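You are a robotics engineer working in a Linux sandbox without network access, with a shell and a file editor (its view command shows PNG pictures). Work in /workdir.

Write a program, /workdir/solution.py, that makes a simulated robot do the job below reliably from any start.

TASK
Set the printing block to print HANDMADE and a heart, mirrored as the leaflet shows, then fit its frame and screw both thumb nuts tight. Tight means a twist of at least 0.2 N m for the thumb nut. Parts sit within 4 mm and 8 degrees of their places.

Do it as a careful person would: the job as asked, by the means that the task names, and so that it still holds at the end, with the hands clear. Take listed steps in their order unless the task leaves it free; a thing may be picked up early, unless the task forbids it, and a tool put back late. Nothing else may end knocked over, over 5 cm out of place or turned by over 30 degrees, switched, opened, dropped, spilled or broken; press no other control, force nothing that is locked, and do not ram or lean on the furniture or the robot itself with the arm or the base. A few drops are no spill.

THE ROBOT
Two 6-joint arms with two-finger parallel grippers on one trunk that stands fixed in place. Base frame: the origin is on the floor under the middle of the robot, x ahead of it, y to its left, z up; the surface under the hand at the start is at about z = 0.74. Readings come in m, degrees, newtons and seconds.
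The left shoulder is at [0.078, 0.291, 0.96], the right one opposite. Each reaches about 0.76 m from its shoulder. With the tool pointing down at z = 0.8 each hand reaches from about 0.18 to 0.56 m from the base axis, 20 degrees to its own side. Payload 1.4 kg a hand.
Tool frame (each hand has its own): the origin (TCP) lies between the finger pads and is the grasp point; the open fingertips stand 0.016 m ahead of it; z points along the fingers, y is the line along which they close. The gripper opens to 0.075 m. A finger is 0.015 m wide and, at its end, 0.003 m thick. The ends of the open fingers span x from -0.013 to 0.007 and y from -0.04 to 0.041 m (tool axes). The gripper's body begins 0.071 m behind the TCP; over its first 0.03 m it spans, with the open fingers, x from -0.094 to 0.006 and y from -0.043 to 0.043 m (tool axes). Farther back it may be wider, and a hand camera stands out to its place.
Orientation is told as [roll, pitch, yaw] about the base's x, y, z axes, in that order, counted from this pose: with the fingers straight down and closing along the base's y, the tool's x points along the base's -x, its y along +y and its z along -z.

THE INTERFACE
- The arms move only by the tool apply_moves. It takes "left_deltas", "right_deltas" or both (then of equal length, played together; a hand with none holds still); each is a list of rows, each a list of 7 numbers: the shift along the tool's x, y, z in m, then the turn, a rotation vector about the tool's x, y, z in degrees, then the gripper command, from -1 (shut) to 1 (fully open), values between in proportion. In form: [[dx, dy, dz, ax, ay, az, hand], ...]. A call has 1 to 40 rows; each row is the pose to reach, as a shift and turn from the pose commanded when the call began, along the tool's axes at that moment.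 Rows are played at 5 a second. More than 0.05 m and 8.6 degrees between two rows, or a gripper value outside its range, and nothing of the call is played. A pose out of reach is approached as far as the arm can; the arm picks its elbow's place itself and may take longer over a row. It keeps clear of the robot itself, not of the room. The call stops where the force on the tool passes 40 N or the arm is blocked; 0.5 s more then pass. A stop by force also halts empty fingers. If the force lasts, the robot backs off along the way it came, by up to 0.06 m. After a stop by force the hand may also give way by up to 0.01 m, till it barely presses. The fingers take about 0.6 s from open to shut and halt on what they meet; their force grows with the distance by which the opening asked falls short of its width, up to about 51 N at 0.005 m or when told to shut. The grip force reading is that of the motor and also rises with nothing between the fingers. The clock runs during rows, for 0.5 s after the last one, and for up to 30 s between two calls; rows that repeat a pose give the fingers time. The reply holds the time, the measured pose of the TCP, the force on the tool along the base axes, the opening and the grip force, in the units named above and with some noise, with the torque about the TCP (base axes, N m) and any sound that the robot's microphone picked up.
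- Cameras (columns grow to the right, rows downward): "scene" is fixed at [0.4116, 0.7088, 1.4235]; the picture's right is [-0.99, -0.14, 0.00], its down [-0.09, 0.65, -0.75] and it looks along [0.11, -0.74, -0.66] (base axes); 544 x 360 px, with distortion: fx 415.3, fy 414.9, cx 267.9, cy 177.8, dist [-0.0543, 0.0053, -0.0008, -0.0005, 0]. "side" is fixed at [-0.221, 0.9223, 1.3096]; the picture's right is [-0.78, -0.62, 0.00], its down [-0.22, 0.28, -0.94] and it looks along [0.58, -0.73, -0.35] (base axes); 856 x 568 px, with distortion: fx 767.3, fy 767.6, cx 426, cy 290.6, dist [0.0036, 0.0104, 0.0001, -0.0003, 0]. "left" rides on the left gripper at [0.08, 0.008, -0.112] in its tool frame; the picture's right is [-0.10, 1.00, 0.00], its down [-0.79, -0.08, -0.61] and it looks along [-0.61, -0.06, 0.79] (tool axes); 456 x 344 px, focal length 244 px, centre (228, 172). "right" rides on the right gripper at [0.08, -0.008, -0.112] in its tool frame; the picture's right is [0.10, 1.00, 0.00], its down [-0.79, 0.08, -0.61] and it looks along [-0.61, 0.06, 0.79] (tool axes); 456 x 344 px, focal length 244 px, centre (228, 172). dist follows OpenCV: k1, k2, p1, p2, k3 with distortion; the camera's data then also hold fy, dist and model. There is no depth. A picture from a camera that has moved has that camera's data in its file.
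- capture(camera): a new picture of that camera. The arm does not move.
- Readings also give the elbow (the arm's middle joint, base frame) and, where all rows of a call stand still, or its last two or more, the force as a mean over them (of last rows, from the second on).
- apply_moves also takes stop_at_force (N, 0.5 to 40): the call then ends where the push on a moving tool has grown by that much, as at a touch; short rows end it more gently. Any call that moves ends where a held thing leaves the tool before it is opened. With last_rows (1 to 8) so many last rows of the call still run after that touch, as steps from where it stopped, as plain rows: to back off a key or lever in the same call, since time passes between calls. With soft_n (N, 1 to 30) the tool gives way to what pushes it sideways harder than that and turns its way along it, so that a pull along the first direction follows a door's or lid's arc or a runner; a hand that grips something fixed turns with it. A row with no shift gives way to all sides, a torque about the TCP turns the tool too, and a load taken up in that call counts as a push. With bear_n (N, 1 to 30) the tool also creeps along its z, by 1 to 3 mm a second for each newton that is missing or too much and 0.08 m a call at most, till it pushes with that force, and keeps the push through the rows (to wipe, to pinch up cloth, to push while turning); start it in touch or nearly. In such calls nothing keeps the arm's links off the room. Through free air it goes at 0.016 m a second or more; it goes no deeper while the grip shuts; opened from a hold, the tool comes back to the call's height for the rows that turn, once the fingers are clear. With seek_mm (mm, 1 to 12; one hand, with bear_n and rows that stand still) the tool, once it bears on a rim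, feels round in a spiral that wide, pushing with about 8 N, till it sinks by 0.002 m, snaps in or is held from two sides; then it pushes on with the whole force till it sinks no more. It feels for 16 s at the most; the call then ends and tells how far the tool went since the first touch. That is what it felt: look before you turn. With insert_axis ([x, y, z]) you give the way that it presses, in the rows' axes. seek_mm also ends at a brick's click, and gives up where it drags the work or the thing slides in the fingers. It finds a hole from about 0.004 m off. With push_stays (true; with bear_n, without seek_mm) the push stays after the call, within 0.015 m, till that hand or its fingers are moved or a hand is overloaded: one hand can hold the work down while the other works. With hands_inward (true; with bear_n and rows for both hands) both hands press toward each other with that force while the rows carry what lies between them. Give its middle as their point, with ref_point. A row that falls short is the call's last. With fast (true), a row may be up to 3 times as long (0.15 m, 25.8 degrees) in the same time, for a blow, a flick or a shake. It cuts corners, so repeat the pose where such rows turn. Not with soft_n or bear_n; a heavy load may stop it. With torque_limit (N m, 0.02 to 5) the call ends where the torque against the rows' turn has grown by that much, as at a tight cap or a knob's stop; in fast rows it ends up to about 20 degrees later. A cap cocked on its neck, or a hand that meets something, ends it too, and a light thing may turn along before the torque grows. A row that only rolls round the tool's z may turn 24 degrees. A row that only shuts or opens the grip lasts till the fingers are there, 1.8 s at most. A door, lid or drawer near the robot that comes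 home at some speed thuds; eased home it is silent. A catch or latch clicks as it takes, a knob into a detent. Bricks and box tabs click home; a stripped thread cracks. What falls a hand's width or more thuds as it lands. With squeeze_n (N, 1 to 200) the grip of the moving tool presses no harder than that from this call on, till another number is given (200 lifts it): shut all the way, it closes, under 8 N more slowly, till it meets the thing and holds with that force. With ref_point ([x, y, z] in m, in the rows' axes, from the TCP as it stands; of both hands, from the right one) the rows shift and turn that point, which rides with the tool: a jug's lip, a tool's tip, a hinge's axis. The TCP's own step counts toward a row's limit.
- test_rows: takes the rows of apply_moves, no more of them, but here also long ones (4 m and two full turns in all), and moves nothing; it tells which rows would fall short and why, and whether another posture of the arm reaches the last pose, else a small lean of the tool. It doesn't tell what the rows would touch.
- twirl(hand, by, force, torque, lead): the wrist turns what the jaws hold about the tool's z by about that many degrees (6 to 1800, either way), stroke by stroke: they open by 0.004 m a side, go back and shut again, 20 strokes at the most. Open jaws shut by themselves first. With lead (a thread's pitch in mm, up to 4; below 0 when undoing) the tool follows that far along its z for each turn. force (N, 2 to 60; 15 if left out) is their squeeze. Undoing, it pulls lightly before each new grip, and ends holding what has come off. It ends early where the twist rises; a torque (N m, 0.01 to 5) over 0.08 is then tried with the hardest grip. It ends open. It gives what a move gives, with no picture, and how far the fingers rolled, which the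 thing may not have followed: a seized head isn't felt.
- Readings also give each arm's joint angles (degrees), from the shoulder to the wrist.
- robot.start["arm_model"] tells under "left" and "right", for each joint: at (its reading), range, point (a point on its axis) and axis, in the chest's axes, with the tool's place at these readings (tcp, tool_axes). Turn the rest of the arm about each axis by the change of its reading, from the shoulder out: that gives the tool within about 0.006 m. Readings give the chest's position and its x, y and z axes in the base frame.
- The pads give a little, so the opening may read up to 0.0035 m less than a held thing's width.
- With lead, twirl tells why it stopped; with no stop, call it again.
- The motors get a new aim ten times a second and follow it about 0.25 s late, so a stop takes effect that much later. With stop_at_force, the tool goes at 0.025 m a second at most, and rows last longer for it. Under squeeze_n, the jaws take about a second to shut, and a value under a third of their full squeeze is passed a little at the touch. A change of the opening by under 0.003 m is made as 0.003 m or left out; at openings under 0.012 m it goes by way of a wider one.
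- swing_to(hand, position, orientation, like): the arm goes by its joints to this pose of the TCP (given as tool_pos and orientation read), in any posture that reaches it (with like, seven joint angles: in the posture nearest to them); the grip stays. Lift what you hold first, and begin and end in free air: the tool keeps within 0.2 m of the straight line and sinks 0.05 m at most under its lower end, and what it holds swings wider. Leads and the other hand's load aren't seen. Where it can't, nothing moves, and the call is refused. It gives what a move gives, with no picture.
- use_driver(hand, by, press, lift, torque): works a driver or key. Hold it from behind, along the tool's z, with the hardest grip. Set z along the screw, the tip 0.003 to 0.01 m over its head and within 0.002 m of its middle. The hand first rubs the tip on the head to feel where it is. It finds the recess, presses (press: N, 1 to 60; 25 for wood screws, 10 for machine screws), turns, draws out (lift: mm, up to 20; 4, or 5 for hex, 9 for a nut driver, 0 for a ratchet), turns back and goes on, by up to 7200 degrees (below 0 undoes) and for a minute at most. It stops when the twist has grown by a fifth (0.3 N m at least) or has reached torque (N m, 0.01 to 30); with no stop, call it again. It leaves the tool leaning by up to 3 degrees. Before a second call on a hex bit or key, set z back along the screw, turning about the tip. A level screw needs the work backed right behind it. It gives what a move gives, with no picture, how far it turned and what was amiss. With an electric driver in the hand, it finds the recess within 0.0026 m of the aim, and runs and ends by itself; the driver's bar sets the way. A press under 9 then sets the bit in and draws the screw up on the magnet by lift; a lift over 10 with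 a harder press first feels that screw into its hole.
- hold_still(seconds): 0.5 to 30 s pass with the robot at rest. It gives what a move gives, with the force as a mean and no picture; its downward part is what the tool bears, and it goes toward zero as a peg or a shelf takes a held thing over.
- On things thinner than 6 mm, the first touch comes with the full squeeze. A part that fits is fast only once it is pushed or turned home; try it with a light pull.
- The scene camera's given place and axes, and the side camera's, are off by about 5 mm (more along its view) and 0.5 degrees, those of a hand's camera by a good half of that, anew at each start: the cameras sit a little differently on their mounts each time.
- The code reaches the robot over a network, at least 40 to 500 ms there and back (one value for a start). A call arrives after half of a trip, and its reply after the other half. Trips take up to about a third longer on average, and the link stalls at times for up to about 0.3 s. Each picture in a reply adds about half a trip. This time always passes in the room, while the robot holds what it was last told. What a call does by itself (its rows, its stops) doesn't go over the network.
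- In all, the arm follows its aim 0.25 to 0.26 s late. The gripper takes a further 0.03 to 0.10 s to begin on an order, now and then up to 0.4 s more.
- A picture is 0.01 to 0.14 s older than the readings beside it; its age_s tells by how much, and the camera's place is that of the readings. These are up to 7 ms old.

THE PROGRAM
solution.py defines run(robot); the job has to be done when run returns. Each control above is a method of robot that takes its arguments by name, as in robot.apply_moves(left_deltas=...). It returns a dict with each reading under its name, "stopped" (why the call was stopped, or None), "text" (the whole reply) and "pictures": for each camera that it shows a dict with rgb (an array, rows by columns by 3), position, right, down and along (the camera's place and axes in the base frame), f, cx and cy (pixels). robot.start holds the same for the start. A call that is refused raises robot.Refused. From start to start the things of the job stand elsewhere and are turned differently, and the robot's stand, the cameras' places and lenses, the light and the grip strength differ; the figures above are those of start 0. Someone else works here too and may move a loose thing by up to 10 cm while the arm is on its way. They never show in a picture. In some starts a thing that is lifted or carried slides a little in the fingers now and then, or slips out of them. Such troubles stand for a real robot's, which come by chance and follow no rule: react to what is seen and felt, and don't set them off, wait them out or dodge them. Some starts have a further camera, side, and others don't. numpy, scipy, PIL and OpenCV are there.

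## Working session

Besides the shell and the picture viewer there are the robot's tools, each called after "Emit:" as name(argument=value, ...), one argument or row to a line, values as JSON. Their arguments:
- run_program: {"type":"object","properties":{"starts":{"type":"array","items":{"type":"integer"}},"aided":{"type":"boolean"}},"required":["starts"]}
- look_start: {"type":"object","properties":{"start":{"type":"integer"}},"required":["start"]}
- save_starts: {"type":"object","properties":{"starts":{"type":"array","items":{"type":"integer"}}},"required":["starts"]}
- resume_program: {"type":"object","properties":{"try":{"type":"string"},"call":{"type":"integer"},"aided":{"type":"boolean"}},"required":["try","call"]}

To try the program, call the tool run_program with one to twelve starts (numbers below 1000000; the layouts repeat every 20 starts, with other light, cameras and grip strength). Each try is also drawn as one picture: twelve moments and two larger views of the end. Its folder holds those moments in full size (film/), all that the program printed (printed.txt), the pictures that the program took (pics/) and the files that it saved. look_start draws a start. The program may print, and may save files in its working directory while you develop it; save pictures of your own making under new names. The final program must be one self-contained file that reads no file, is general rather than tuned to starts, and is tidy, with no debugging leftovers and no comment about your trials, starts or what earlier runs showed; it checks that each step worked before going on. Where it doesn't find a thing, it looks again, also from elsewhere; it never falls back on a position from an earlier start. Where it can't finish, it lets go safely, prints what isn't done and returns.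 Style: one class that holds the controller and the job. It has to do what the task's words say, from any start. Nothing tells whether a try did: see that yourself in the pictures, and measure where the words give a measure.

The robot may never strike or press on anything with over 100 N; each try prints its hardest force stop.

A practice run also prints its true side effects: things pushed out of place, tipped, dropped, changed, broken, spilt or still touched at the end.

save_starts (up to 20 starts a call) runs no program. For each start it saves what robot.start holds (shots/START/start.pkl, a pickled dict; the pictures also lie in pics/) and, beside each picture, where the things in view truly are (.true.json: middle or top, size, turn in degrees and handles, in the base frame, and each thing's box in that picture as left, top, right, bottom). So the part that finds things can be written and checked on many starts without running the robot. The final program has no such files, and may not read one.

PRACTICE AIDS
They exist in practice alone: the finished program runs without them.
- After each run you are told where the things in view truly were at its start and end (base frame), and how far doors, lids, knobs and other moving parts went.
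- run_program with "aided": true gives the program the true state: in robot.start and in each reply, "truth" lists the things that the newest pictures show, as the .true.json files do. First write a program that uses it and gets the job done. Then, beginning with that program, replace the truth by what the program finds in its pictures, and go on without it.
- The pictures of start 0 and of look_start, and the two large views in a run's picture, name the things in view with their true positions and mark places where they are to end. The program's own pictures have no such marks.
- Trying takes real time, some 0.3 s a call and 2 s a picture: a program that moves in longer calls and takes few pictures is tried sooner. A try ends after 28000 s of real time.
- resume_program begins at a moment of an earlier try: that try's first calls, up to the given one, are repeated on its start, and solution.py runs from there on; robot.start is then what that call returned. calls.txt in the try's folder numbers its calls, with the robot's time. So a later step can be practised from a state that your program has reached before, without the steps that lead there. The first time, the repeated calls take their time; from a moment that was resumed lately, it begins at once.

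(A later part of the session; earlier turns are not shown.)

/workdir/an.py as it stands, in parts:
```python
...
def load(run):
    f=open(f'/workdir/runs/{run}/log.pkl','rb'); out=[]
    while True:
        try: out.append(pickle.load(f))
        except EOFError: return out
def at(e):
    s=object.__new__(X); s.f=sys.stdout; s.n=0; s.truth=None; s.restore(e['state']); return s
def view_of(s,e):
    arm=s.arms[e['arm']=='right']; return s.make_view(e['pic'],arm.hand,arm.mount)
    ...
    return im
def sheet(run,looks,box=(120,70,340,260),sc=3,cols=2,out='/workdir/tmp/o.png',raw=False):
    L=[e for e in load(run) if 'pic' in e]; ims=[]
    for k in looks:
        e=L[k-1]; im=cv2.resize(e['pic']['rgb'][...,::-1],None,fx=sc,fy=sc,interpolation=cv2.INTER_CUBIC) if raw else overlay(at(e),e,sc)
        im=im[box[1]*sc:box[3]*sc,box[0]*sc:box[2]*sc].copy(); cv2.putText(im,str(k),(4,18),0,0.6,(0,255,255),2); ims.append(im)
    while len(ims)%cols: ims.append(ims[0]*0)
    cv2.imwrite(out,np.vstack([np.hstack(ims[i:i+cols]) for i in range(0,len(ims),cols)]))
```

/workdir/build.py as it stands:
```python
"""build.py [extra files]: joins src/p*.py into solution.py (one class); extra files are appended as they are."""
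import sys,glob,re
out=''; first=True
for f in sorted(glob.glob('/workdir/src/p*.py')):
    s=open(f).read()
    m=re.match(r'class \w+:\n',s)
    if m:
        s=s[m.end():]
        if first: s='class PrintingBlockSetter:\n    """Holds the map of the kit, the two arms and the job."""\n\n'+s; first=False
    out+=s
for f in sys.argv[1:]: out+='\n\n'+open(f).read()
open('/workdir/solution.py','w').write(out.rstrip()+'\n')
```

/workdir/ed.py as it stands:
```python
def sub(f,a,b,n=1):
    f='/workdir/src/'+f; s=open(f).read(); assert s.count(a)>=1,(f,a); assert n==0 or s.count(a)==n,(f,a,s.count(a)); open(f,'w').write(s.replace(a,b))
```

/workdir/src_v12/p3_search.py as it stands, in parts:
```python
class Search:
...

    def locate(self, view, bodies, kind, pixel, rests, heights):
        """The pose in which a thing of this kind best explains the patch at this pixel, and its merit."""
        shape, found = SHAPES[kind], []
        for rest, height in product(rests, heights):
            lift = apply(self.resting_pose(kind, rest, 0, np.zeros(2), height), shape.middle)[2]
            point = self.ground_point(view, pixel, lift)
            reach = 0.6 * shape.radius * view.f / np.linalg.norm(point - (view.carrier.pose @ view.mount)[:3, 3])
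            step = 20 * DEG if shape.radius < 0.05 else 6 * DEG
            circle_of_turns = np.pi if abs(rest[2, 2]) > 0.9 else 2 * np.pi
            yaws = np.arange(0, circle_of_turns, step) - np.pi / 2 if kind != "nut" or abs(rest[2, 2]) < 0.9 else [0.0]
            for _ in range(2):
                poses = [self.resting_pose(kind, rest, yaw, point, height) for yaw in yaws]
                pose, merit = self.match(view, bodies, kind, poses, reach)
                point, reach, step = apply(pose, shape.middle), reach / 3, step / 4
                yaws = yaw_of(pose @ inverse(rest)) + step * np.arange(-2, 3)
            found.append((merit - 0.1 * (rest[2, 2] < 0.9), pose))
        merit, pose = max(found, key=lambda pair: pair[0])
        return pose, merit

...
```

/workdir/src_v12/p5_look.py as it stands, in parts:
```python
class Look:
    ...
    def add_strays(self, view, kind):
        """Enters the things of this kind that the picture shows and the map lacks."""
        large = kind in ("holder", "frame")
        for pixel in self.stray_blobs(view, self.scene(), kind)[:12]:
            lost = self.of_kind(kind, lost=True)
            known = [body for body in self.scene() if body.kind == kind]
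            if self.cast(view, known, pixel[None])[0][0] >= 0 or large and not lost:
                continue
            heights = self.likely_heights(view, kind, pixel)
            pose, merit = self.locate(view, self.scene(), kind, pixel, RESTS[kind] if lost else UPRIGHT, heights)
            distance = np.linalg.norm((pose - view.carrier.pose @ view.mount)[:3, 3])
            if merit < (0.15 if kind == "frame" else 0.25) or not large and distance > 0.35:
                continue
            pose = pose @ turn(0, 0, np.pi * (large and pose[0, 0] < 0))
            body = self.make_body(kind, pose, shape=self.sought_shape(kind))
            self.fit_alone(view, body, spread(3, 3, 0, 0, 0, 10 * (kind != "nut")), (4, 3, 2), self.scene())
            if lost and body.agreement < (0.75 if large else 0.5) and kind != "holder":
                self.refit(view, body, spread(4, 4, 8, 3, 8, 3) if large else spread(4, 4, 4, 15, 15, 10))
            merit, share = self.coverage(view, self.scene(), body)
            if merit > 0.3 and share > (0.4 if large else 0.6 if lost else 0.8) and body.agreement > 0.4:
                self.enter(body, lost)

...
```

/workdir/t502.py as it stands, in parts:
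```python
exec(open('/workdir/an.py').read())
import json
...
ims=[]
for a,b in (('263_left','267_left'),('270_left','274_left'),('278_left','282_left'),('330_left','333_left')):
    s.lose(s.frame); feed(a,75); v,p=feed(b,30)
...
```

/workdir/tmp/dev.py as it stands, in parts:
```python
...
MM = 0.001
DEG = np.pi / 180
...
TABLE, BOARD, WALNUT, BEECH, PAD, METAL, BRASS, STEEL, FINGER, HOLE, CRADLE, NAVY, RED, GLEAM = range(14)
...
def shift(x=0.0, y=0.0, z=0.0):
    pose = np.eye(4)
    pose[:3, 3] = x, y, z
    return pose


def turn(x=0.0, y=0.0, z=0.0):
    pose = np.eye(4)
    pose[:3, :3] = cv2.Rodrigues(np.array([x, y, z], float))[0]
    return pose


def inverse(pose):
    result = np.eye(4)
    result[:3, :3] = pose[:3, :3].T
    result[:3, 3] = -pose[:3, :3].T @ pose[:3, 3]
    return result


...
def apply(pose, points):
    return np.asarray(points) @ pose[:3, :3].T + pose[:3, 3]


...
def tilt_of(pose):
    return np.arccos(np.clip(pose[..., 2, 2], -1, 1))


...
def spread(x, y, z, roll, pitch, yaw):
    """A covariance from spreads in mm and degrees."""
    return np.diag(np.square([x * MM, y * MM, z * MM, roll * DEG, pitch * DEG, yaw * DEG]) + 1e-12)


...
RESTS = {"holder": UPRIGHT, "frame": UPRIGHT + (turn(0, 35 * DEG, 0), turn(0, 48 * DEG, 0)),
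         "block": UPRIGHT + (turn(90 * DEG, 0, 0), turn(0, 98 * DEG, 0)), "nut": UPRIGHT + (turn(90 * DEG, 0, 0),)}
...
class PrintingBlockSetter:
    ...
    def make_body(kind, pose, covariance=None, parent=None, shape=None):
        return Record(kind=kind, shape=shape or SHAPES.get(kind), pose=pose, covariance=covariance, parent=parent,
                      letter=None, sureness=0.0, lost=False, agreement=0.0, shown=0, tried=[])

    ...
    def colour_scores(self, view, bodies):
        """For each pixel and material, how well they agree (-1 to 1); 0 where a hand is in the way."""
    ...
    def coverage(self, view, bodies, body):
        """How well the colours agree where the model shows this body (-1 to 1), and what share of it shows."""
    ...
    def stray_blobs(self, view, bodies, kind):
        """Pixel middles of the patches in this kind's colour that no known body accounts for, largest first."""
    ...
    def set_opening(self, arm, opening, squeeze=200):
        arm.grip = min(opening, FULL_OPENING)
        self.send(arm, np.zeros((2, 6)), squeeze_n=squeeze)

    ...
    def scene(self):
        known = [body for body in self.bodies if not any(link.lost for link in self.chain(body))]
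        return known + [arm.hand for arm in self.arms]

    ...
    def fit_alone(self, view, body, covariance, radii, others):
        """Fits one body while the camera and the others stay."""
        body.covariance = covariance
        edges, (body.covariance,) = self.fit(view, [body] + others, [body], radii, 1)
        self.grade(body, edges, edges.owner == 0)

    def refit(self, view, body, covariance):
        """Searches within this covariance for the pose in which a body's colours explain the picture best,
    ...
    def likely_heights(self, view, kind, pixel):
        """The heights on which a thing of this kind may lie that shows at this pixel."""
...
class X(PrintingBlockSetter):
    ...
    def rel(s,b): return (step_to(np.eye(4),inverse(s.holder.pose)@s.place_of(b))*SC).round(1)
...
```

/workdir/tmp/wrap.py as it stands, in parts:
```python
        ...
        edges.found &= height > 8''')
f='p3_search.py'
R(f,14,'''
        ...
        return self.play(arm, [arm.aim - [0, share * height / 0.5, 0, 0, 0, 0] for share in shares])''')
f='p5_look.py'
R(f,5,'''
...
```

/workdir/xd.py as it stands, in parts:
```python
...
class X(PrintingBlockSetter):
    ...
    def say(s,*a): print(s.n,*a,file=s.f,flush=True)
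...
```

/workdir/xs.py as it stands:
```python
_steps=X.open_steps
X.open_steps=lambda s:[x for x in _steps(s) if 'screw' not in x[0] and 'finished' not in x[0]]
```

```bash
cd /workdir && python3 - <<'E'
from ed import sub
sub('p3_search.py','''    def locate(self, view, bodies, kind, pixel, rests, heights):''','''    def likely_yaws(self, kind, rest, point, step):
        """The turns in which to search for a thing that lies that way up. A frame can lean only on the holder."""
        half = np.arange(0, np.pi, step) - np.pi / 2
        if abs(rest[2, 2]) > 0.9:
            return [0.0] if kind == "nut" else half
        if kind == "frame":
            return half + np.pi * (apply(inverse(self.holder.pose), point)[0] < 0)
        return np.r_[half, half + np.pi]

    def locate(self, view, bodies, kind, pixel, rests, heights):''')
sub('p3_search.py','''            circle_of_turns = np.pi if abs(rest[2, 2]) > 0.9 else 2 * np.pi
            yaws = np.arange(0, circle_of_turns, step) - np.pi / 2 if kind != "nut" or abs(rest[2, 2]) < 0.9 else [0.0]
''','''            yaws = self.likely_yaws(kind, rest, point, step)
''')
sub('p5_look.py','''            if lost and body.agreement < (0.75 if large else 0.5) and kind != "holder":
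''','''            unsure = body.agreement < (0.75 if large else 0.5) or large and tilt_of(pose) > 25 * DEG
            if lost and unsure and kind != "holder":
''')
E
python3 build.py xd.py && sed -i "s/('330_left','333_left'))/('330_left','333_left'),('286_left','306_left'),('315_left','326_left'))/" t502.py && python3 t502.py | grep -v "^0 look" | cut -c1-200; ls x*.py; ls runs | grep -E '^0(4[3-79]|5[0-5])' | tr '\n' ' '
```

```text
    263_left frame False [39.3 -4.7 13.1 -0.4 44.5 -0.2] 111 0.97
    267_left frame False [39.  -5.2 15.5 -0.2 44.9 -0.1] 94 0.87
    refit [39.  -5.3 15.3 -0.2 44.5 -0.1] 94 0.87
    270_left frame False [39.2 -4.7 15.1 -1.2 44.5 -0.5] 109 0.96
    274_left frame False [38.9 -4.9 15.2 -0.5 44.5 -0.2] 88 0.99
    refit [39.  -4.9 15.4 -0.3 44.5 -0.2] 89 0.99
    278_left frame False [39.2 -5.  15.2 -1.  44.5 -0.4] 112 0.94
    282_left frame False [38.9 -4.9 15.3 -0.4 44.5 -0.2] 90 0.92
    refit [39.  -4.9 15.4 -0.4 44.4 -0.2] 90 0.92
    330_left frame False [39.3 -4.5 13.8 -0.9 44.3 -0.4] 111 0.83
    333_left frame False [39.  -5.8 15.5 -0.2 44.6 -0.1] 93 0.97
    refit [39.  -6.2 15.5 -0.1 44.5 -0.1] 93 0.97
    286_left frame False [39.2 -5.4 16.6 -1.2 44.9 -0.5] 106 0.95
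    306_left frame False [39.1 -5.  15.  -0.7 44.5 -0.4] 82 0.98
    refit [39.1 -6.3 14.6 -0.2 44.1 -0.1] 82 0.97
    315_left frame True [39.6 -6.8 14.6 -0.2 44.1 -0.1] 0 0.0
    326_left frame True [39.2 -6.8 14.6 -0.2 44.1 -0.3] 0 0.0
    refit [39.1 -6.6 14.8 -0.3 44.2 -0.2] 87 0.98
x1.py
x2.py
x3.py
xd.py
xoff.py
xs.py
xt.py
043_start205 043_start206 044_start206 045_start206 046_start119 047_start119 049_start117 050_start105 051_start105 052_start105 053_start117 054_start103 055_start1050 
```

```bash
cd /workdir && wc -l x1.py x2.py x3.py xs.py xt.py && cat xt.py | head -40
```

```text
  42 x1.py
  33 x2.py
  20 x3.py
   2 xs.py
  18 xt.py
 115 total
def run(robot):
    np.set_printoptions(precision=1,suppress=True,linewidth=250,legacy='1.25')
    s=X(robot); s.find_kit(); s.survey()
    for arm in s.arms:
        out=[]
        for lean in (10,-10,-25,-45):
            pose=hand_pose((0,90*arm.side,24),0,lean,0,FINGERTIP)
            if not np.isfinite(s.strain(arm,(s.holder.pose@pose)[None])[0]): continue
            arm.grip=0
            s.travel(arm,s.holder.pose@raised(pose,25*MM)); s.look(arm)
            err=arm.errors.copy(),arm.error_covariance.copy(); row=[]
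            for d in (-1,-4,-7,-10):
                s.glide(arm,s.holder.pose@raised(pose,d*MM),pace=6*MM,free=False)
                rd=apply(arm.hand.pose,np.array(FINGERTIP)*MM)[2]; F=s.reply[arm.name+'_contact_force'][2]
                arm.error_covariance[PLAY,PLAY]+=spread(3,3,3,1,1,1); s.look(arm)
                row.append('%.0fN read %.1f seen %.1f'%(F,rd*1e3-24,apply(arm.hand.pose,np.array(FINGERTIP)*MM)[2]*1e3-24))
                arm.errors,arm.error_covariance=err[0].copy(),err[1].copy()
            s.rise(arm,HOVER); print(arm.name,lean,' | '.join(row))
```

```bash
cd /workdir && cat > xdrop.py <<'E'
class Y(X):
    """Lets go of the frame on the way (twice), then stops once it is pressed down."""
    drops=0
    def cross(s,arm,pose):
        if arm.held is s.frame and s.drops<1:
            s.drops+=1
            rng=np.random.default_rng(int(abs(s.robot.start['left_tool_pos'][0])*1e5+abs(s.robot.start['right_tool_pos'][1])*1e4))
            x=rng.choice([-34,24,30,36,42,48,56,66])*MM
            s.say('DROP at',x)
            super().cross(arm,s.holder.pose@shift(x,rng.uniform(-8,8)*MM,rng.uniform(60,70)*MM)@turn(0,0,rng.uniform(-4,4)*DEG)@inverse(s.frame.pose))
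            s.set_opening(arm,60*MM); s.set_opening(arm,0)
        super().cross(arm,pose)
    def open_steps(s):
        return [] if s.frame_pressed else super().open_steps()
def run(robot):
    np.set_printoptions(precision=2,suppress=True,linewidth=250,legacy='1.25')
    Y(robot).run()
E
python3 build.py xd.py xdrop.py
```

```text
(no output)
```

Emit:
run_program(
  starts=[520,521,522,523,524,525,526,527],
  aided=true,
)

```text
start 520: the program ran to its end; ended at 704 s after 272 calls; force stops 0; side effects: none; picture: runs/061_start520/film.png
truly, at the start (base frame, m): type holder middle [0.478, 0.076, 0.768], turned -89.0 degrees; letter h block middle [0.561, -0.107, 0.766], turned -83.0 degrees; letter a block middle [0.484, 0.322, 0.766], turned -87.0 degrees; letter n block middle [0.555, 0.263, 0.766], turned -92.0 degrees; letter d block middle [0.415, 0.26, 0.766], turned -85.0 degrees; letter m block middle [0.491, -0.108, 0.766], turned -93.0 degrees; letter a block middle [0.492, -0.168, 0.766], turned -86.0 degrees; letter d block middle [0.562, -0.167, 0.766], turned 88.0 degrees; letter e block middle [0.421, -0.11, 0.766], turned 94.0 degrees; heart block middle [0.485, 0.262, 0.766], turned 91.0 degrees; locking frame middle [0.613, 0.079, 0.763], turned -89.0 degrees; thumb nut middle [0.404, 0.119, 0.754], turned -89.0 degrees; thumb nut middle [0.406, 0.031, 0.754], turned -89.0 degrees; letter t block middle [0.414, 0.32, 0.766], turned -95.0 degrees; letter k block middle [0.422, -0.17, 0.766], turned -89.0 degrees; letter l block middle [0.554, 0.323, 0.766], turned -84.0 degrees
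truly, at the end (base frame, m): type holder middle [0.478, 0.076, 0.768], turned -89.0 degrees; letter h block middle [0.478, 0.012, 0.778], turned -89.0 degrees; letter a block middle [0.478, 0.028, 0.778], turned -89.0 degrees; letter n block middle [0.478, 0.043, 0.778], turned -89.0 degrees; letter d block middle [0.478, 0.059, 0.778], turned -89.0 degrees; letter m block middle [0.477, 0.075, 0.778], turned -89.0 degrees; letter a block middle [0.477, 0.091, 0.778], turned -89.0 degrees; letter d block middle [0.477, 0.107, 0.778], turned -89.0 degrees; letter e block middle [0.477, 0.122, 0.778], turned -89.0 degrees; heart block middle [0.477, 0.139, 0.778], turned -89.0 degrees; locking frame middle [0.478, 0.076, 0.775], turned -89.0 degrees; thumb nut middle [0.404, 0.119, 0.754], turned -89.0 degrees; thumb nut middle [0.406, 0.031, 0.754], turned -89.0 degrees; letter t block middle [0.414, 0.32, 0.766], turned -95.0 degrees; letter k block middle [0.422, -0.17, 0.766], turned -89.0 degrees; letter l block middle [0.554, 0.323, 0.766], turned -84.0 degrees
An attempt to fit the frame failed: the left hand lost its part.
An attempt to fit the frame failed: the left hand lost its part.
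The printing block is set. Twist on the nuts: 0.00 and 0.00 N m.

start 521: the program ran to its end; ended at 645 s after 296 calls; force stops 0; side effects: none; picture: runs/061_start521/film.png
truly, at the start (base frame, m): type holder middle [0.492, 0.023, 0.768], turned -90.0 degrees; letter h block middle [0.572, -0.161, 0.766], turned -84.0 degrees; letter a block middle [0.501, 0.268, 0.766], turned -88.0 degrees; letter n block middle [0.571, 0.209, 0.766], turned -93.0 degrees; letter d block middle [0.431, 0.208, 0.766], turned -86.0 degrees; letter m block middle [0.502, -0.162, 0.766], turned -94.0 degrees; letter a block middle [0.502, -0.222, 0.766], turned -87.0 degrees; letter d block middle [0.572, -0.221, 0.766], turned 87.0 degrees; letter e block middle [0.432, -0.162, 0.766], turned 93.0 degrees; heart block middle [0.501, 0.208, 0.766], turned 90.0 degrees; locking frame middle [0.627, 0.024, 0.763], turned -90.0 degrees; thumb nut middle [0.418, 0.067, 0.754], turned -90.0 degrees; thumb nut middle [0.419, -0.021, 0.754], turned -90.0 degrees; letter k block middle [0.432, -0.222, 0.766], turned -90.0 degrees; letter t block middle [0.431, 0.268, 0.766], turned -96.0 degrees
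truly, at the end (base frame, m): type holder middle [0.491, 0.023, 0.768], turned -90.0 degrees; letter h block middle [0.491, -0.041, 0.778], turned -90.0 degrees; letter a block middle [0.491, -0.025, 0.778], turned -90.0 degrees; letter n block middle [0.491, -0.01, 0.778], turned -90.0 degrees; letter d block middle [0.491, 0.006, 0.778], turned -90.0 degrees; letter m block middle [0.491, 0.022, 0.778], turned -90.0 degrees; letter a block middle [0.491, 0.038, 0.778], turned -90.0 degrees; letter d block middle [0.491, 0.054, 0.778], turned -90.0 degrees; letter e block middle [0.491, 0.07, 0.778], turned -90.0 degrees; heart block middle [0.491, 0.086, 0.778], turned -90.0 degrees; locking frame middle [0.491, 0.024, 0.775], turned -90.0 degrees; thumb nut middle [0.418, 0.067, 0.754], turned -90.0 degrees; thumb nut middle [0.419, -0.021, 0.754], turned -90.0 degrees; letter t block middle [0.431, 0.268, 0.766], turned -96.0 degrees; letter k block middle [0.432, -0.222, 0.766], turned -90.0 degrees; letter l block middle [0.571, 0.269, 0.766], turned -85.0 degrees
An attempt to fit the frame failed: the left hand lost its part.
An attempt to fit the frame failed: the frame is not seen where it should be.
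The printing block is set. Twist on the nuts: 0.00 and 0.00 N m.

start 522: the program ran to its end; ended at 685 s after 308 calls; force stops 0; side effects: none; picture: runs/061_start522/film.png
truly, at the start (base frame, m): type holder middle [0.479, 0.082, 0.768], turned -91.0 degrees; letter h block middle [0.556, -0.105, 0.766], turned -85.0 degrees; letter a block middle [0.493, 0.326, 0.766], turned -89.0 degrees; letter n block middle [0.562, 0.265, 0.766], turned -94.0 degrees; letter d block middle [0.422, 0.268, 0.766], turned -87.0 degrees; letter m block middle [0.486, -0.104, 0.766], turned -95.0 degrees; letter a block middle [0.485, -0.164, 0.766], turned -88.0 degrees; letter d block middle [0.555, -0.165, 0.766], turned 86.0 degrees; letter e block middle [0.416, -0.102, 0.766], turned 92.0 degrees; heart block middle [0.492, 0.266, 0.766], turned 89.0 degrees; locking frame middle [0.614, 0.079, 0.763], turned -91.0 degrees; thumb nut middle [0.407, 0.127, 0.754], turned -91.0 degrees; thumb nut middle [0.406, 0.039, 0.754], turned -91.0 degrees; letter t block middle [0.423, 0.328, 0.766], turned -97.0 degrees; letter l block middle [0.563, 0.325, 0.766], turned -86.0 degrees; printing project board middle [0.524, 0.081, 0.751], turned -91.0 degrees
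truly, at the end (base frame, m): type holder middle [0.479, 0.081, 0.768], turned -91.0 degrees; letter h block middle [0.477, 0.017, 0.778], turned -91.0 degrees; letter a block middle [0.478, 0.033, 0.778], turned -91.0 degrees; letter n block middle [0.478, 0.049, 0.778], turned -91.0 degrees; letter d block middle [0.478, 0.064, 0.778], turned -91.0 degrees; letter m block middle [0.478, 0.08, 0.778], turned -91.0 degrees; letter a block middle [0.478, 0.096, 0.778], turned -91.0 degrees; letter d block middle [0.479, 0.112, 0.778], turned -91.0 degrees; letter e block middle [0.479, 0.128, 0.778], turned -91.0 degrees; heart block middle [0.479, 0.143, 0.778], turned -91.0 degrees; locking frame middle [0.478, 0.082, 0.775], turned -91.0 degrees; thumb nut middle [0.407, 0.127, 0.754], turned -91.0 degrees; thumb nut middle [0.406, 0.039, 0.754], turned -91.0 degrees; letter t block middle [0.423, 0.327, 0.766], turned -97.0 degrees; letter k block middle [0.415, -0.162, 0.766], turned -91.0 degrees; letter l block middle [0.563, 0.325, 0.766], turned -86.0 degrees
An attempt to fit the frame failed: the left hand lost its part.
An attempt to fit the frame failed: the frame can't be gripped where it seems to lie.
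The printing block is set. Twist on the nuts: 0.00 and 0.00 N m.

start 523: the program ran to its end; ended at 648 s after 251 calls; force stops 0; side effects: none; picture: runs/061_start523/film.png
truly, at the start (base frame, m): type holder middle [0.474, 0.006, 0.768], turned -88.0 degrees; letter h block middle [0.559, -0.176, 0.766], turned -82.0 degrees; letter a block middle [0.476, 0.252, 0.766], turned -86.0 degrees; letter n block middle [0.548, 0.194, 0.766], turned -91.0 degrees; letter d block middle [0.408, 0.19, 0.766], turned -84.0 degrees; letter m block middle [0.489, -0.178, 0.766], turned -92.0 degrees; letter a block middle [0.491, -0.238, 0.766], turned -85.0 degrees; letter d block middle [0.561, -0.236, 0.766], turned 89.0 degrees; letter e block middle [0.419, -0.18, 0.766], turned 95.0 degrees; heart block middle [0.478, 0.192, 0.766], turned 92.0 degrees; locking frame middle [0.608, 0.01, 0.763], turned -88.0 degrees; thumb nut middle [0.399, 0.048, 0.754], turned -88.0 degrees; thumb nut middle [0.402, -0.04, 0.754], turned -88.0 degrees; letter t block middle [0.407, 0.25, 0.766], turned -94.0 degrees; letter l block middle [0.546, 0.254, 0.766], turned -83.0 degrees; printing project board middle [0.519, 0.008, 0.751], turned -88.0 degrees
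truly, at the end (base frame, m): type holder middle [0.473, 0.006, 0.768], turned -88.0 degrees; letter h block middle [0.475, -0.058, 0.778], turned -88.0 degrees; letter a block middle [0.474, -0.042, 0.778], turned -88.0 degrees; letter n block middle [0.474, -0.026, 0.778], turned -88.0 degrees; letter d block middle [0.474, -0.011, 0.778], turned -88.0 degrees; letter m block middle [0.473, 0.005, 0.778], turned -88.0 degrees; letter a block middle [0.473, 0.021, 0.778], turned -88.0 degrees; letter d block middle [0.472, 0.037, 0.778], turned -88.0 degrees; letter e block middle [0.472, 0.053, 0.778], turned -88.0 degrees; heart block middle [0.471, 0.068, 0.778], turned -88.0 degrees; locking frame middle [0.473, 0.006, 0.775], turned -89.0 degrees; thumb nut middle [0.399, 0.048, 0.754], turned -88.0 degrees; thumb nut middle [0.402, -0.04, 0.754], turned -88.0 degrees; letter t block middle [0.406, 0.25, 0.766], turned -94.0 degrees; letter k block middle [0.421, -0.24, 0.766], turned -88.0 degrees; letter l block middle [0.546, 0.254, 0.766], turned -83.0 degrees
An attempt to fit the frame failed: the left hand lost its part.
An attempt to fit the frame failed: the frame can't be gripped where it seems to lie.
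The printing block is set. Twist on the nuts: 0.00 and 0.00 N m.

start 524: the program ran to its end; ended at 819 s after 302 calls; force stops 0; side effects: none; picture: runs/061_start524/film.png
truly, at the start (base frame, m): type holder middle [0.478, 0.047, 0.768], turned -90.0 degrees; letter h block middle [0.56, -0.138, 0.766], turned -84.0 degrees; letter a block middle [0.487, 0.292, 0.766], turned -88.0 degrees; letter n block middle [0.557, 0.232, 0.766], turned -93.0 degrees; letter d block middle [0.417, 0.231, 0.766], turned -86.0 degrees; letter m block middle [0.49, -0.138, 0.766], turned -94.0 degrees; letter a block middle [0.49, -0.198, 0.766], turned -87.0 degrees; letter d block middle [0.56, -0.198, 0.766], turned 87.0 degrees; letter e block middle [0.42, -0.139, 0.766], turned 93.0 degrees; heart block middle [0.487, 0.232, 0.766], turned 90.0 degrees; locking frame middle [0.613, 0.048, 0.763], turned -90.0 degrees; thumb nut middle [0.405, 0.09, 0.754], turned -90.0 degrees; thumb nut middle [0.406, 0.002, 0.754], turned -90.0 degrees; letter t block middle [0.417, 0.291, 0.766], turned -96.0 degrees; letter k block middle [0.42, -0.199, 0.766], turned -90.0 degrees; printing project board middle [0.523, 0.047, 0.751], turned -90.0 degrees
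truly, at the end (base frame, m): type holder middle [0.478, 0.047, 0.768], turned -90.0 degrees; letter h block middle [0.478, -0.018, 0.778], turned -90.0 degrees; letter a block middle [0.478, -0.002, 0.778], turned -90.0 degrees; letter n block middle [0.478, 0.014, 0.778], turned -90.0 degrees; letter d block middle [0.478, 0.029, 0.778], turned -90.0 degrees; letter m block middle [0.478, 0.045, 0.778], turned -90.0 degrees; letter a block middle [0.478, 0.061, 0.778], turned -90.0 degrees; letter d block middle [0.478, 0.077, 0.778], turned -90.0 degrees; letter e block middle [0.478, 0.093, 0.778], turned -90.0 degrees; heart block middle [0.477, 0.109, 0.778], turned -90.0 degrees; locking frame middle [0.478, 0.046, 0.775], turned -90.0 degrees; thumb nut middle [0.405, 0.09, 0.754], turned -90.0 degrees; thumb nut middle [0.406, 0.002, 0.754], turned -90.0 degrees; letter t block middle [0.417, 0.291, 0.766], turned -96.0 degrees; letter k block middle [0.42, -0.199, 0.766], turned -90.0 degrees; letter l block middle [0.557, 0.292, 0.766], turned -85.0 degrees
An attempt to fit the frame failed: the left hand lost its part.
An attempt to fit the frame failed: the frame is not found.
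An attempt to fit the frame failed: the frame is not found.
An attempt to fit the frame failed: the frame can't be gripped where it seems to lie.
The printing block is set. Twist on the nuts: 0.00 and 0.00 N m.

start 525: the program ran to its end; ended at 746 s after 304 calls; force stops 0; side effects: none; picture: runs/061_start525/film.png
truly, at the start (base frame, m): type holder middle [0.473, 0.053, 0.768], turned -87.0 degrees; letter h block middle [0.562, -0.128, 0.766], turned -81.0 degrees; letter a block middle [0.471, 0.299, 0.766], turned -85.0 degrees; letter n block middle [0.544, 0.242, 0.766], turned -90.0 degrees; letter d block middle [0.404, 0.235, 0.766], turned -83.0 degrees; letter m block middle [0.492, -0.131, 0.766], turned -91.0 degrees; letter a block middle [0.495, -0.191, 0.766], turned -84.0 degrees; letter d block middle [0.565, -0.187, 0.766], turned 90.0 degrees; letter e block middle [0.423, -0.134, 0.766], turned 96.0 degrees; heart block middle [0.474, 0.239, 0.766], turned 93.0 degrees; locking frame middle [0.608, 0.06, 0.763], turned -87.0 degrees; thumb nut middle [0.398, 0.094, 0.754], turned -87.0 degrees; thumb nut middle [0.403, 0.006, 0.754], turned -87.0 degrees; letter t block middle [0.402, 0.295, 0.766], turned -93.0 degrees; letter l block middle [0.541, 0.302, 0.766], turned -82.0 degrees; printing project board middle [0.518, 0.056, 0.751], turned -87.0 degrees
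truly, at the end (base frame, m): type holder middle [0.473, 0.053, 0.768], turned -87.0 degrees; letter h block middle [0.476, -0.01, 0.778], turned -87.0 degrees; letter a block middle [0.475, 0.005, 0.778], turned -87.0 degrees; letter n block middle [0.474, 0.021, 0.778], turned -87.0 degrees; letter d block middle [0.473, 0.037, 0.778], turned -87.0 degrees; letter m block middle [0.473, 0.053, 0.778], turned -87.0 degrees; letter a block middle [0.472, 0.069, 0.778], turned -87.0 degrees; letter d block middle [0.471, 0.084, 0.778], turned -87.0 degrees; letter e block middle [0.47, 0.1, 0.778], turned -87.0 degrees; heart block middle [0.469, 0.116, 0.778], turned -87.0 degrees; locking frame middle [0.473, 0.053, 0.775], turned -87.0 degrees; thumb nut middle [0.398, 0.094, 0.754], turned -87.0 degrees; thumb nut middle [0.403, 0.006, 0.754], turned -87.0 degrees; letter t block middle [0.402, 0.295, 0.766], turned -93.0 degrees; letter k block middle [0.426, -0.194, 0.766], turned -87.0 degrees; letter l block middle [0.541, 0.302, 0.766], turned -82.0 degrees
An attempt to fit the frame failed: the left hand lost its part.
An attempt to fit the frame failed: the frame can't be gripped where it seems to lie.
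The printing block is set. Twist on the nuts: 0.00 and 0.00 N m.

start 526: the program ran to its end; ended at 620 s after 261 calls; force stops 0; side effects: none; picture: runs/061_start526/film.png
truly, at the start (base frame, m): type holder middle [0.478, 0.054, 0.768], turned -91.0 degrees; letter h block middle [0.556, -0.132, 0.766], turned -85.0 degrees; letter a block middle [0.491, 0.299, 0.766], turned -89.0 degrees; letter n block middle [0.56, 0.238, 0.766], turned -94.0 degrees; letter d block middle [0.42, 0.24, 0.766], turned -87.0 degrees; letter m block middle [0.486, -0.131, 0.766], turned -95.0 degrees; letter a block middle [0.485, -0.191, 0.766], turned -88.0 degrees; letter d block middle [0.555, -0.192, 0.766], turned 86.0 degrees; letter e block middle [0.416, -0.13, 0.766], turned 92.0 degrees; heart block middle [0.49, 0.239, 0.766], turned 89.0 degrees; locking frame middle [0.613, 0.052, 0.763], turned -91.0 degrees; thumb nut middle [0.406, 0.099, 0.754], turned -91.0 degrees; thumb nut middle [0.405, 0.011, 0.754], turned -91.0 degrees; letter t block middle [0.421, 0.3, 0.766], turned -97.0 degrees; letter k block middle [0.415, -0.19, 0.766], turned -91.0 degrees; printing project board middle [0.523, 0.053, 0.751], turned -91.0 degrees
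truly, at the end (base frame, m): type holder middle [0.478, 0.054, 0.768], turned -91.0 degrees; letter h block middle [0.476, -0.011, 0.778], turned -91.0 degrees; letter a block middle [0.477, 0.005, 0.778], turned -91.0 degrees; letter n block middle [0.477, 0.021, 0.778], turned -91.0 degrees; letter d block middle [0.477, 0.037, 0.778], turned -91.0 degrees; letter m block middle [0.477, 0.053, 0.778], turned -91.0 degrees; letter a block middle [0.478, 0.068, 0.778], turned -91.0 degrees; letter d block middle [0.478, 0.084, 0.778], turned -91.0 degrees; letter e block middle [0.478, 0.1, 0.778], turned -91.0 degrees; heart block middle [0.478, 0.116, 0.778], turned -91.0 degrees; locking frame middle [0.477, 0.053, 0.775], turned -91.0 degrees; thumb nut middle [0.406, 0.099, 0.754], turned -91.0 degrees; thumb nut middle [0.405, 0.011, 0.754], turned -91.0 degrees; letter t block middle [0.421, 0.3, 0.766], turned -97.0 degrees; letter k block middle [0.415, -0.19, 0.766], turned -91.0 degrees; letter l block middle [0.561, 0.298, 0.766], turned -86.0 degrees
An attempt to fit the frame failed: the left hand lost its part.
The printing block is set. Twist on the nuts: 0.00 and 0.00 N m.

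start 527: the program ran to its end; ended at 721 s after 293 calls; force stops 0; side effects: none; picture: runs/061_start527/film.png
truly, at the start (base frame, m): type holder middle [0.477, 0.082, 0.768], turned -91.0 degrees; letter h block middle [0.555, -0.104, 0.766], turned -85.0 degrees; letter a block middle [0.49, 0.326, 0.766], turned -89.0 degrees; letter n block middle [0.559, 0.266, 0.766], turned -94.0 degrees; letter d block middle [0.419, 0.267, 0.766], turned -87.0 degrees; letter m block middle [0.485, -0.104, 0.766], turned -95.0 degrees; letter a block middle [0.485, -0.164, 0.766], turned -88.0 degrees; letter d block middle [0.555, -0.164, 0.766], turned 86.0 degrees; letter e block middle [0.415, -0.103, 0.766], turned 92.0 degrees; heart block middle [0.489, 0.266, 0.766], turned 89.0 degrees; locking frame middle [0.612, 0.08, 0.763], turned -91.0 degrees; thumb nut middle [0.405, 0.126, 0.754], turned -91.0 degrees; thumb nut middle [0.404, 0.038, 0.754], turned -91.0 degrees; letter t block middle [0.42, 0.327, 0.766], turned -97.0 degrees; letter k block middle [0.415, -0.163, 0.766], turned -91.0 degrees; letter l block middle [0.56, 0.326, 0.766], turned -86.0 degrees
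truly, at the end (base frame, m): type holder middle [0.477, 0.081, 0.768], turned -91.0 degrees; letter h block middle [0.476, 0.017, 0.778], turned -91.0 degrees; letter a block middle [0.476, 0.033, 0.778], turned -91.0 degrees; letter n block middle [0.477, 0.049, 0.778], turned -91.0 degrees; letter d block middle [0.477, 0.064, 0.778], turned -91.0 degrees; letter m block middle [0.477, 0.08, 0.778], turned -91.0 degrees; letter a block middle [0.478, 0.096, 0.778], turned -91.0 degrees; letter d block middle [0.478, 0.112, 0.778], turned -91.0 degrees; letter e block middle [0.478, 0.128, 0.778], turned -91.0 degrees; heart block middle [0.478, 0.144, 0.778], turned -91.0 degrees; locking frame middle [0.477, 0.082, 0.775], turned -91.0 degrees; thumb nut middle [0.401, 0.126, 0.754], turned -92.0 degrees; thumb nut middle [0.402, 0.038, 0.754], turned -91.0 degrees; letter t block middle [0.42, 0.327, 0.766], turned -97.0 degrees; letter k block middle [0.415, -0.163, 0.766], turned -91.0 degrees; letter l block middle [0.56, 0.326, 0.766], turned -86.0 degrees
An attempt to fit the frame failed: the left hand lost its part.
An attempt to fit the frame failed: the frame can't be gripped where it seems to lie.
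The printing block is set. Twist on the nuts: 0.00 and 0.00 N m.
```

```bash
cd /workdir && for s in 520 521 522 523 524 525 526 527; do echo == $s; grep "DROP\|AT frame\|NO PLAN\|TROUBLE" runs/061_start$s/trace.txt | sed -n '2,9p' | cut -c1-150; done; grep -A75 "DROP" runs/061_start524/trace.txt | grep "look\|STEP\|TROUBLE" | cut -c1-170 | head -24
```

```text
== 520
215 TROUBLE the left hand lost its part
219 AT frame [137.1   1.   12.   -0.    0.    0. ] ('true', array([136.01,   2.35,  15.  ]), 0, -89.0)
226 DROP at 0.066
229 TROUBLE the left hand lost its part
234 AT frame [63.4  2.1 -0.  -0.   0.  -2.7] ('true', array([63.02,  3.66,  3.  ]), 0, -92.0)
== 521
204 DROP at 0.036000000000000004
207 TROUBLE the left hand lost its part
224 AT frame [41.4 -4.4 14.6  0.8 41.3  1. ] ('true', array([43.01, -4.93, 17.  ]), 41, -90.0)
224 NO PLAN
228 TROUBLE the frame is not seen where it should be
231 AT frame [66.8 63.8  0.  -0.   0.  -0.7] ('true', array([66.74, 63.27,  3.  ]), 0, -91.0)
== 522
221 DROP at 0.036000000000000004
224 TROUBLE the left hand lost its part
229 AT frame [42.1 10.8 12.5 -0.3 39.9 -0.1] ('true', array([43.81,  8.98, 16.  ]), 40, -91.0)
229 NO PLAN
235 TROUBLE the frame can't be gripped where it seems to lie
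240 AT frame [68.7  8.8 -0.  -0.   0.  -0.9] ('true', array([68.83,  8.5 ,  3.  ]), 0, -92.0)
== 523
191 DROP at 0.048
194 TROUBLE the left hand lost its part
196 AT frame [52.7 -2.8  0.   0.   0.  -0.2] ('true', array([51.96, -2.32,  3.  ]), 0, -89.0)
196 NO PLAN
201 TROUBLE the frame can't be gripped where it seems to lie
206 AT frame [71.  -3.4  0.   0.   0.  -1.1] ('true', array([70.95, -2.76,  3.  ]), 0, -90.0)
== 524
183 DROP at 0.048
186 TROUBLE the left hand lost its part
211 TROUBLE the frame is not found
235 TROUBLE the frame is not found
237 AT frame [46.4 -1.3 13.1 -0.2 35.1  0.1] ('true', array([47.97, -2.59, 15.  ]), 35, -90.0)
237 NO PLAN
243 TROUBLE the frame can't be gripped where it seems to lie
248 AT frame [68.  -2.7 -0.   0.   0.  -1.4] ('true', array([67.96, -3.87,  3.  ]), 0, -91.0)
== 525
228 DROP at 0.056
231 TROUBLE the left hand lost its part
236 AT frame [54.4 -0.9 -0.  -0.   0.   0.6] ('true', array([54.03, -0.76,  3.  ]), 0, -87.0)
236 NO PLAN
242 TROUBLE the frame can't be gripped where it seems to lie
247 AT frame [68.5 -1.4 -0.  -0.   0.  -0.4] ('true', array([68.01, -1.53,  3.  ]), 0, -88.0)
== 526
215 DROP at 0.066
218 TROUBLE the left hand lost its part
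220 AT frame [65.1  0.7  0.  -0.   0.  -2.5] ('true', array([64.01,  0.12,  3.  ]), 0, -93.0)
== 527
227 DROP at -0.034
230 TROUBLE the left hand lost its part
233 AT frame [-72.   10.6   0.1  -0.4  13.6   1.9] ('true', array([-71.04,   7.59,  11.  ]), 158, -89.0)
233 NO PLAN
233 TROUBLE the frame can't be gripped where it seems to lie
243 AT frame [-71.9   6.7   7.4  -0.3  22.4   1.8] ('true', array([-71.05,   7.56,  11.  ]), 158, -89.0)
186 TROUBLE the left hand lost its part
186 STEP fit the frame t495 wall 434
189 look 52 l True 82 0.76 inn [ 0.   0.6 -1.   0.2 -0.   0.1] 2.4s  [('frame', None, 0, 0.0, True), ('nut', None, 15, 0.39, False), ('nut', None, 18, 0.42, False)]
193 look 54 l True 65 0.95 inn [ 0.3  0.1 -0.7 -0.1 -0.1  0.1] 0.9s  [('holder', None, 0, 0.0, True), ('frame', None, 0, 0.0, True)]
195 look 55 l True 43 0.86 inn [-0.8  0.1 -0.4 -0.   0.1 -0. ] 0.2s  [('holder', None, 0, 0.0, True), ('frame', None, 0, 0.0, True)]
197 look 56 l True 124 0.75 inn [-0.5 -0.4  0.4  0.   0.   0.2] 1.2s  [('frame', None, 0, 0.0, True), ('nut', None, 18, 0.58, False), ('nut', None, 18, 0.06, False)]
199 look 57 l True 114 0.92 inn [-0.1  0.9 -0.   0.1  0.   0.2] 0.6s  [('frame', None, 0, 0.0, True)]
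201 look 58 l True 69 0.9 inn [ 1.  -0.7  0.7 -0.  -0.1 -0. ] 0.5s  [('frame', None, 0, 0.0, True)]
204 look 59 r True 178 0.85 inn [ 0.2  0.3  0.1  0.   0.  -0.1] 0.5s  [('frame', None, 0, 0.0, True), ('nut', None, 18, 0.44, False)]
206 look 60 r True 70 0.99 inn [ 0.3 -0.1 -0.3 -0.  -0.1 -0. ] 0.5s  [('frame', None, 0, 0.0, True)]
208 look 61 r True 33 1.0 inn [-0.4  0.5 -0.2 -0.   0.1 -0. ] 0.5s  [('frame', None, 0, 0.0, True)]
211 look 62 l True 95 0.97 inn [ 0.3  0.4  0.1  0.1  0.  -0. ] 0.5s  [('frame', None, 0, 0.0, True)]
211 TROUBLE the frame is not found
211 STEP fit the frame t573 wall 483
213 look 63 l True 81 0.78 inn [ 0.4  0.  -0.4  0.1  0.2  0. ] 2.4s  [('frame', None, 0, 0.0, True), ('nut', None, 14, 0.36, False), ('nut', None, 18, 0.49, False)]
217 look 65 l True 66 0.97 inn [ 0.1 -0.1 -0.5 -0.1 -0.  -0. ] 0.9s  [('holder', None, 0, 0.0, True), ('frame', None, 0, 0.0, True)]
219 look 66 l True 43 0.84 inn [-0.6  0.1 -0.2  0.   0.1  0. ] 0.3s  [('holder', None, 0, 0.0, True), ('frame', None, 0, 0.0, True)]
221 look 67 l True 123 0.74 inn [-0.8 -0.6  0.3 -0.  -0.   0.2] 1.5s  [('frame', None, 0, 0.0, True), ('nut', None, 18, 0.58, False), ('nut', None, 18, 0.06, False)]
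223 look 68 l True 117 0.95 inn [-0.3  0.8  0.   0.1  0.   0.1] 0.7s  [('frame', None, 0, 0.0, True)]
225 look 69 l True 69 0.86 inn [ 0.2 -0.8  0.2 -0.1  0.1 -0.1] 0.9s  [('frame', None, 0, 0.0, True)]
228 look 70 r True 180 0.88 inn [ 0.3 -0.3  0.3  0.1 -0.  -0. ] 0.5s  [('frame', None, 0, 0.0, True), ('nut', None, 18, 0.56, False)]
230 look 71 r True 70 0.99 inn [ 0.4 -0.5 -0.4 -0.1 -0.  -0.1] 0.6s  [('frame', None, 0, 0.0, True)]
232 look 72 r True 32 1.0 inn [ 0.3  0.7  0.4  0.1  0.  -0.1] 0.5s  [('frame', None, 0, 0.0, True)]
235 look 73 l True 94 0.98 inn [ 0.5  0.7  0.5  0.1 -0.  -0.1] 0.5s  [('frame', None, 0, 0.0, True)]
```

```bash
cd /workdir && cat > t524.py <<'E'
exec(open('/workdir/an.py').read())
L=[e for e in load('061_start524') if 'pic' in e]
ims=[]
for n in (189,211,235,237):
    e=[e for e in L if e['n']==n][0]; s=at(e); v=view_of(s,e); s.frame.lost=True
    B=s.scene(); blobs=s.stray_blobs(v,B,'frame'); sc=s.colour_scores(v,B)[...,METAL]
    print(n,'blobs',np.round(blobs))
    for pixel in blobs[:3]:
        hs=s.likely_heights(v,'frame',pixel); pose,m=s.locate(v,B,'frame',pixel,RESTS['frame'],hs)
        b=s.make_body('frame',pose); s.fit_alone(v,b,spread(3,3,0,0,0,10),(4,3,2),B); a=b.agreement; s.refit(v,b,spread(4,4,8,3,8,3))
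        print('   ',np.round(hs,3),round(m,2),s.rel(b),round(a,2),round(b.agreement,2),np.round(s.coverage(v,B,b),2))
    ims.append(np.vstack([e['pic']['rgb'][:260,:,::-1],np.repeat(((sc[:260]+1)*127).astype(np.uint8)[...,None],3,2)]))
cv2.imwrite('tmp/o.png',np.hstack(ims))
E
python3 t524.py
```

```text
189 blobs [[235. 106.]]
    [-0.  0.] 0.42 [47.2  4.  -2.3  1.3 31.8  0.4] 0.31 0.92 [0.9 0.4]
211 blobs []
235 blobs []
237 blobs [[234. 106.]]
    [-0.  0.] 0.4 [46.4 -1.3 13.1 -0.2 35.1  0.1] 0.89 0.89 [0.7 0.6]
```

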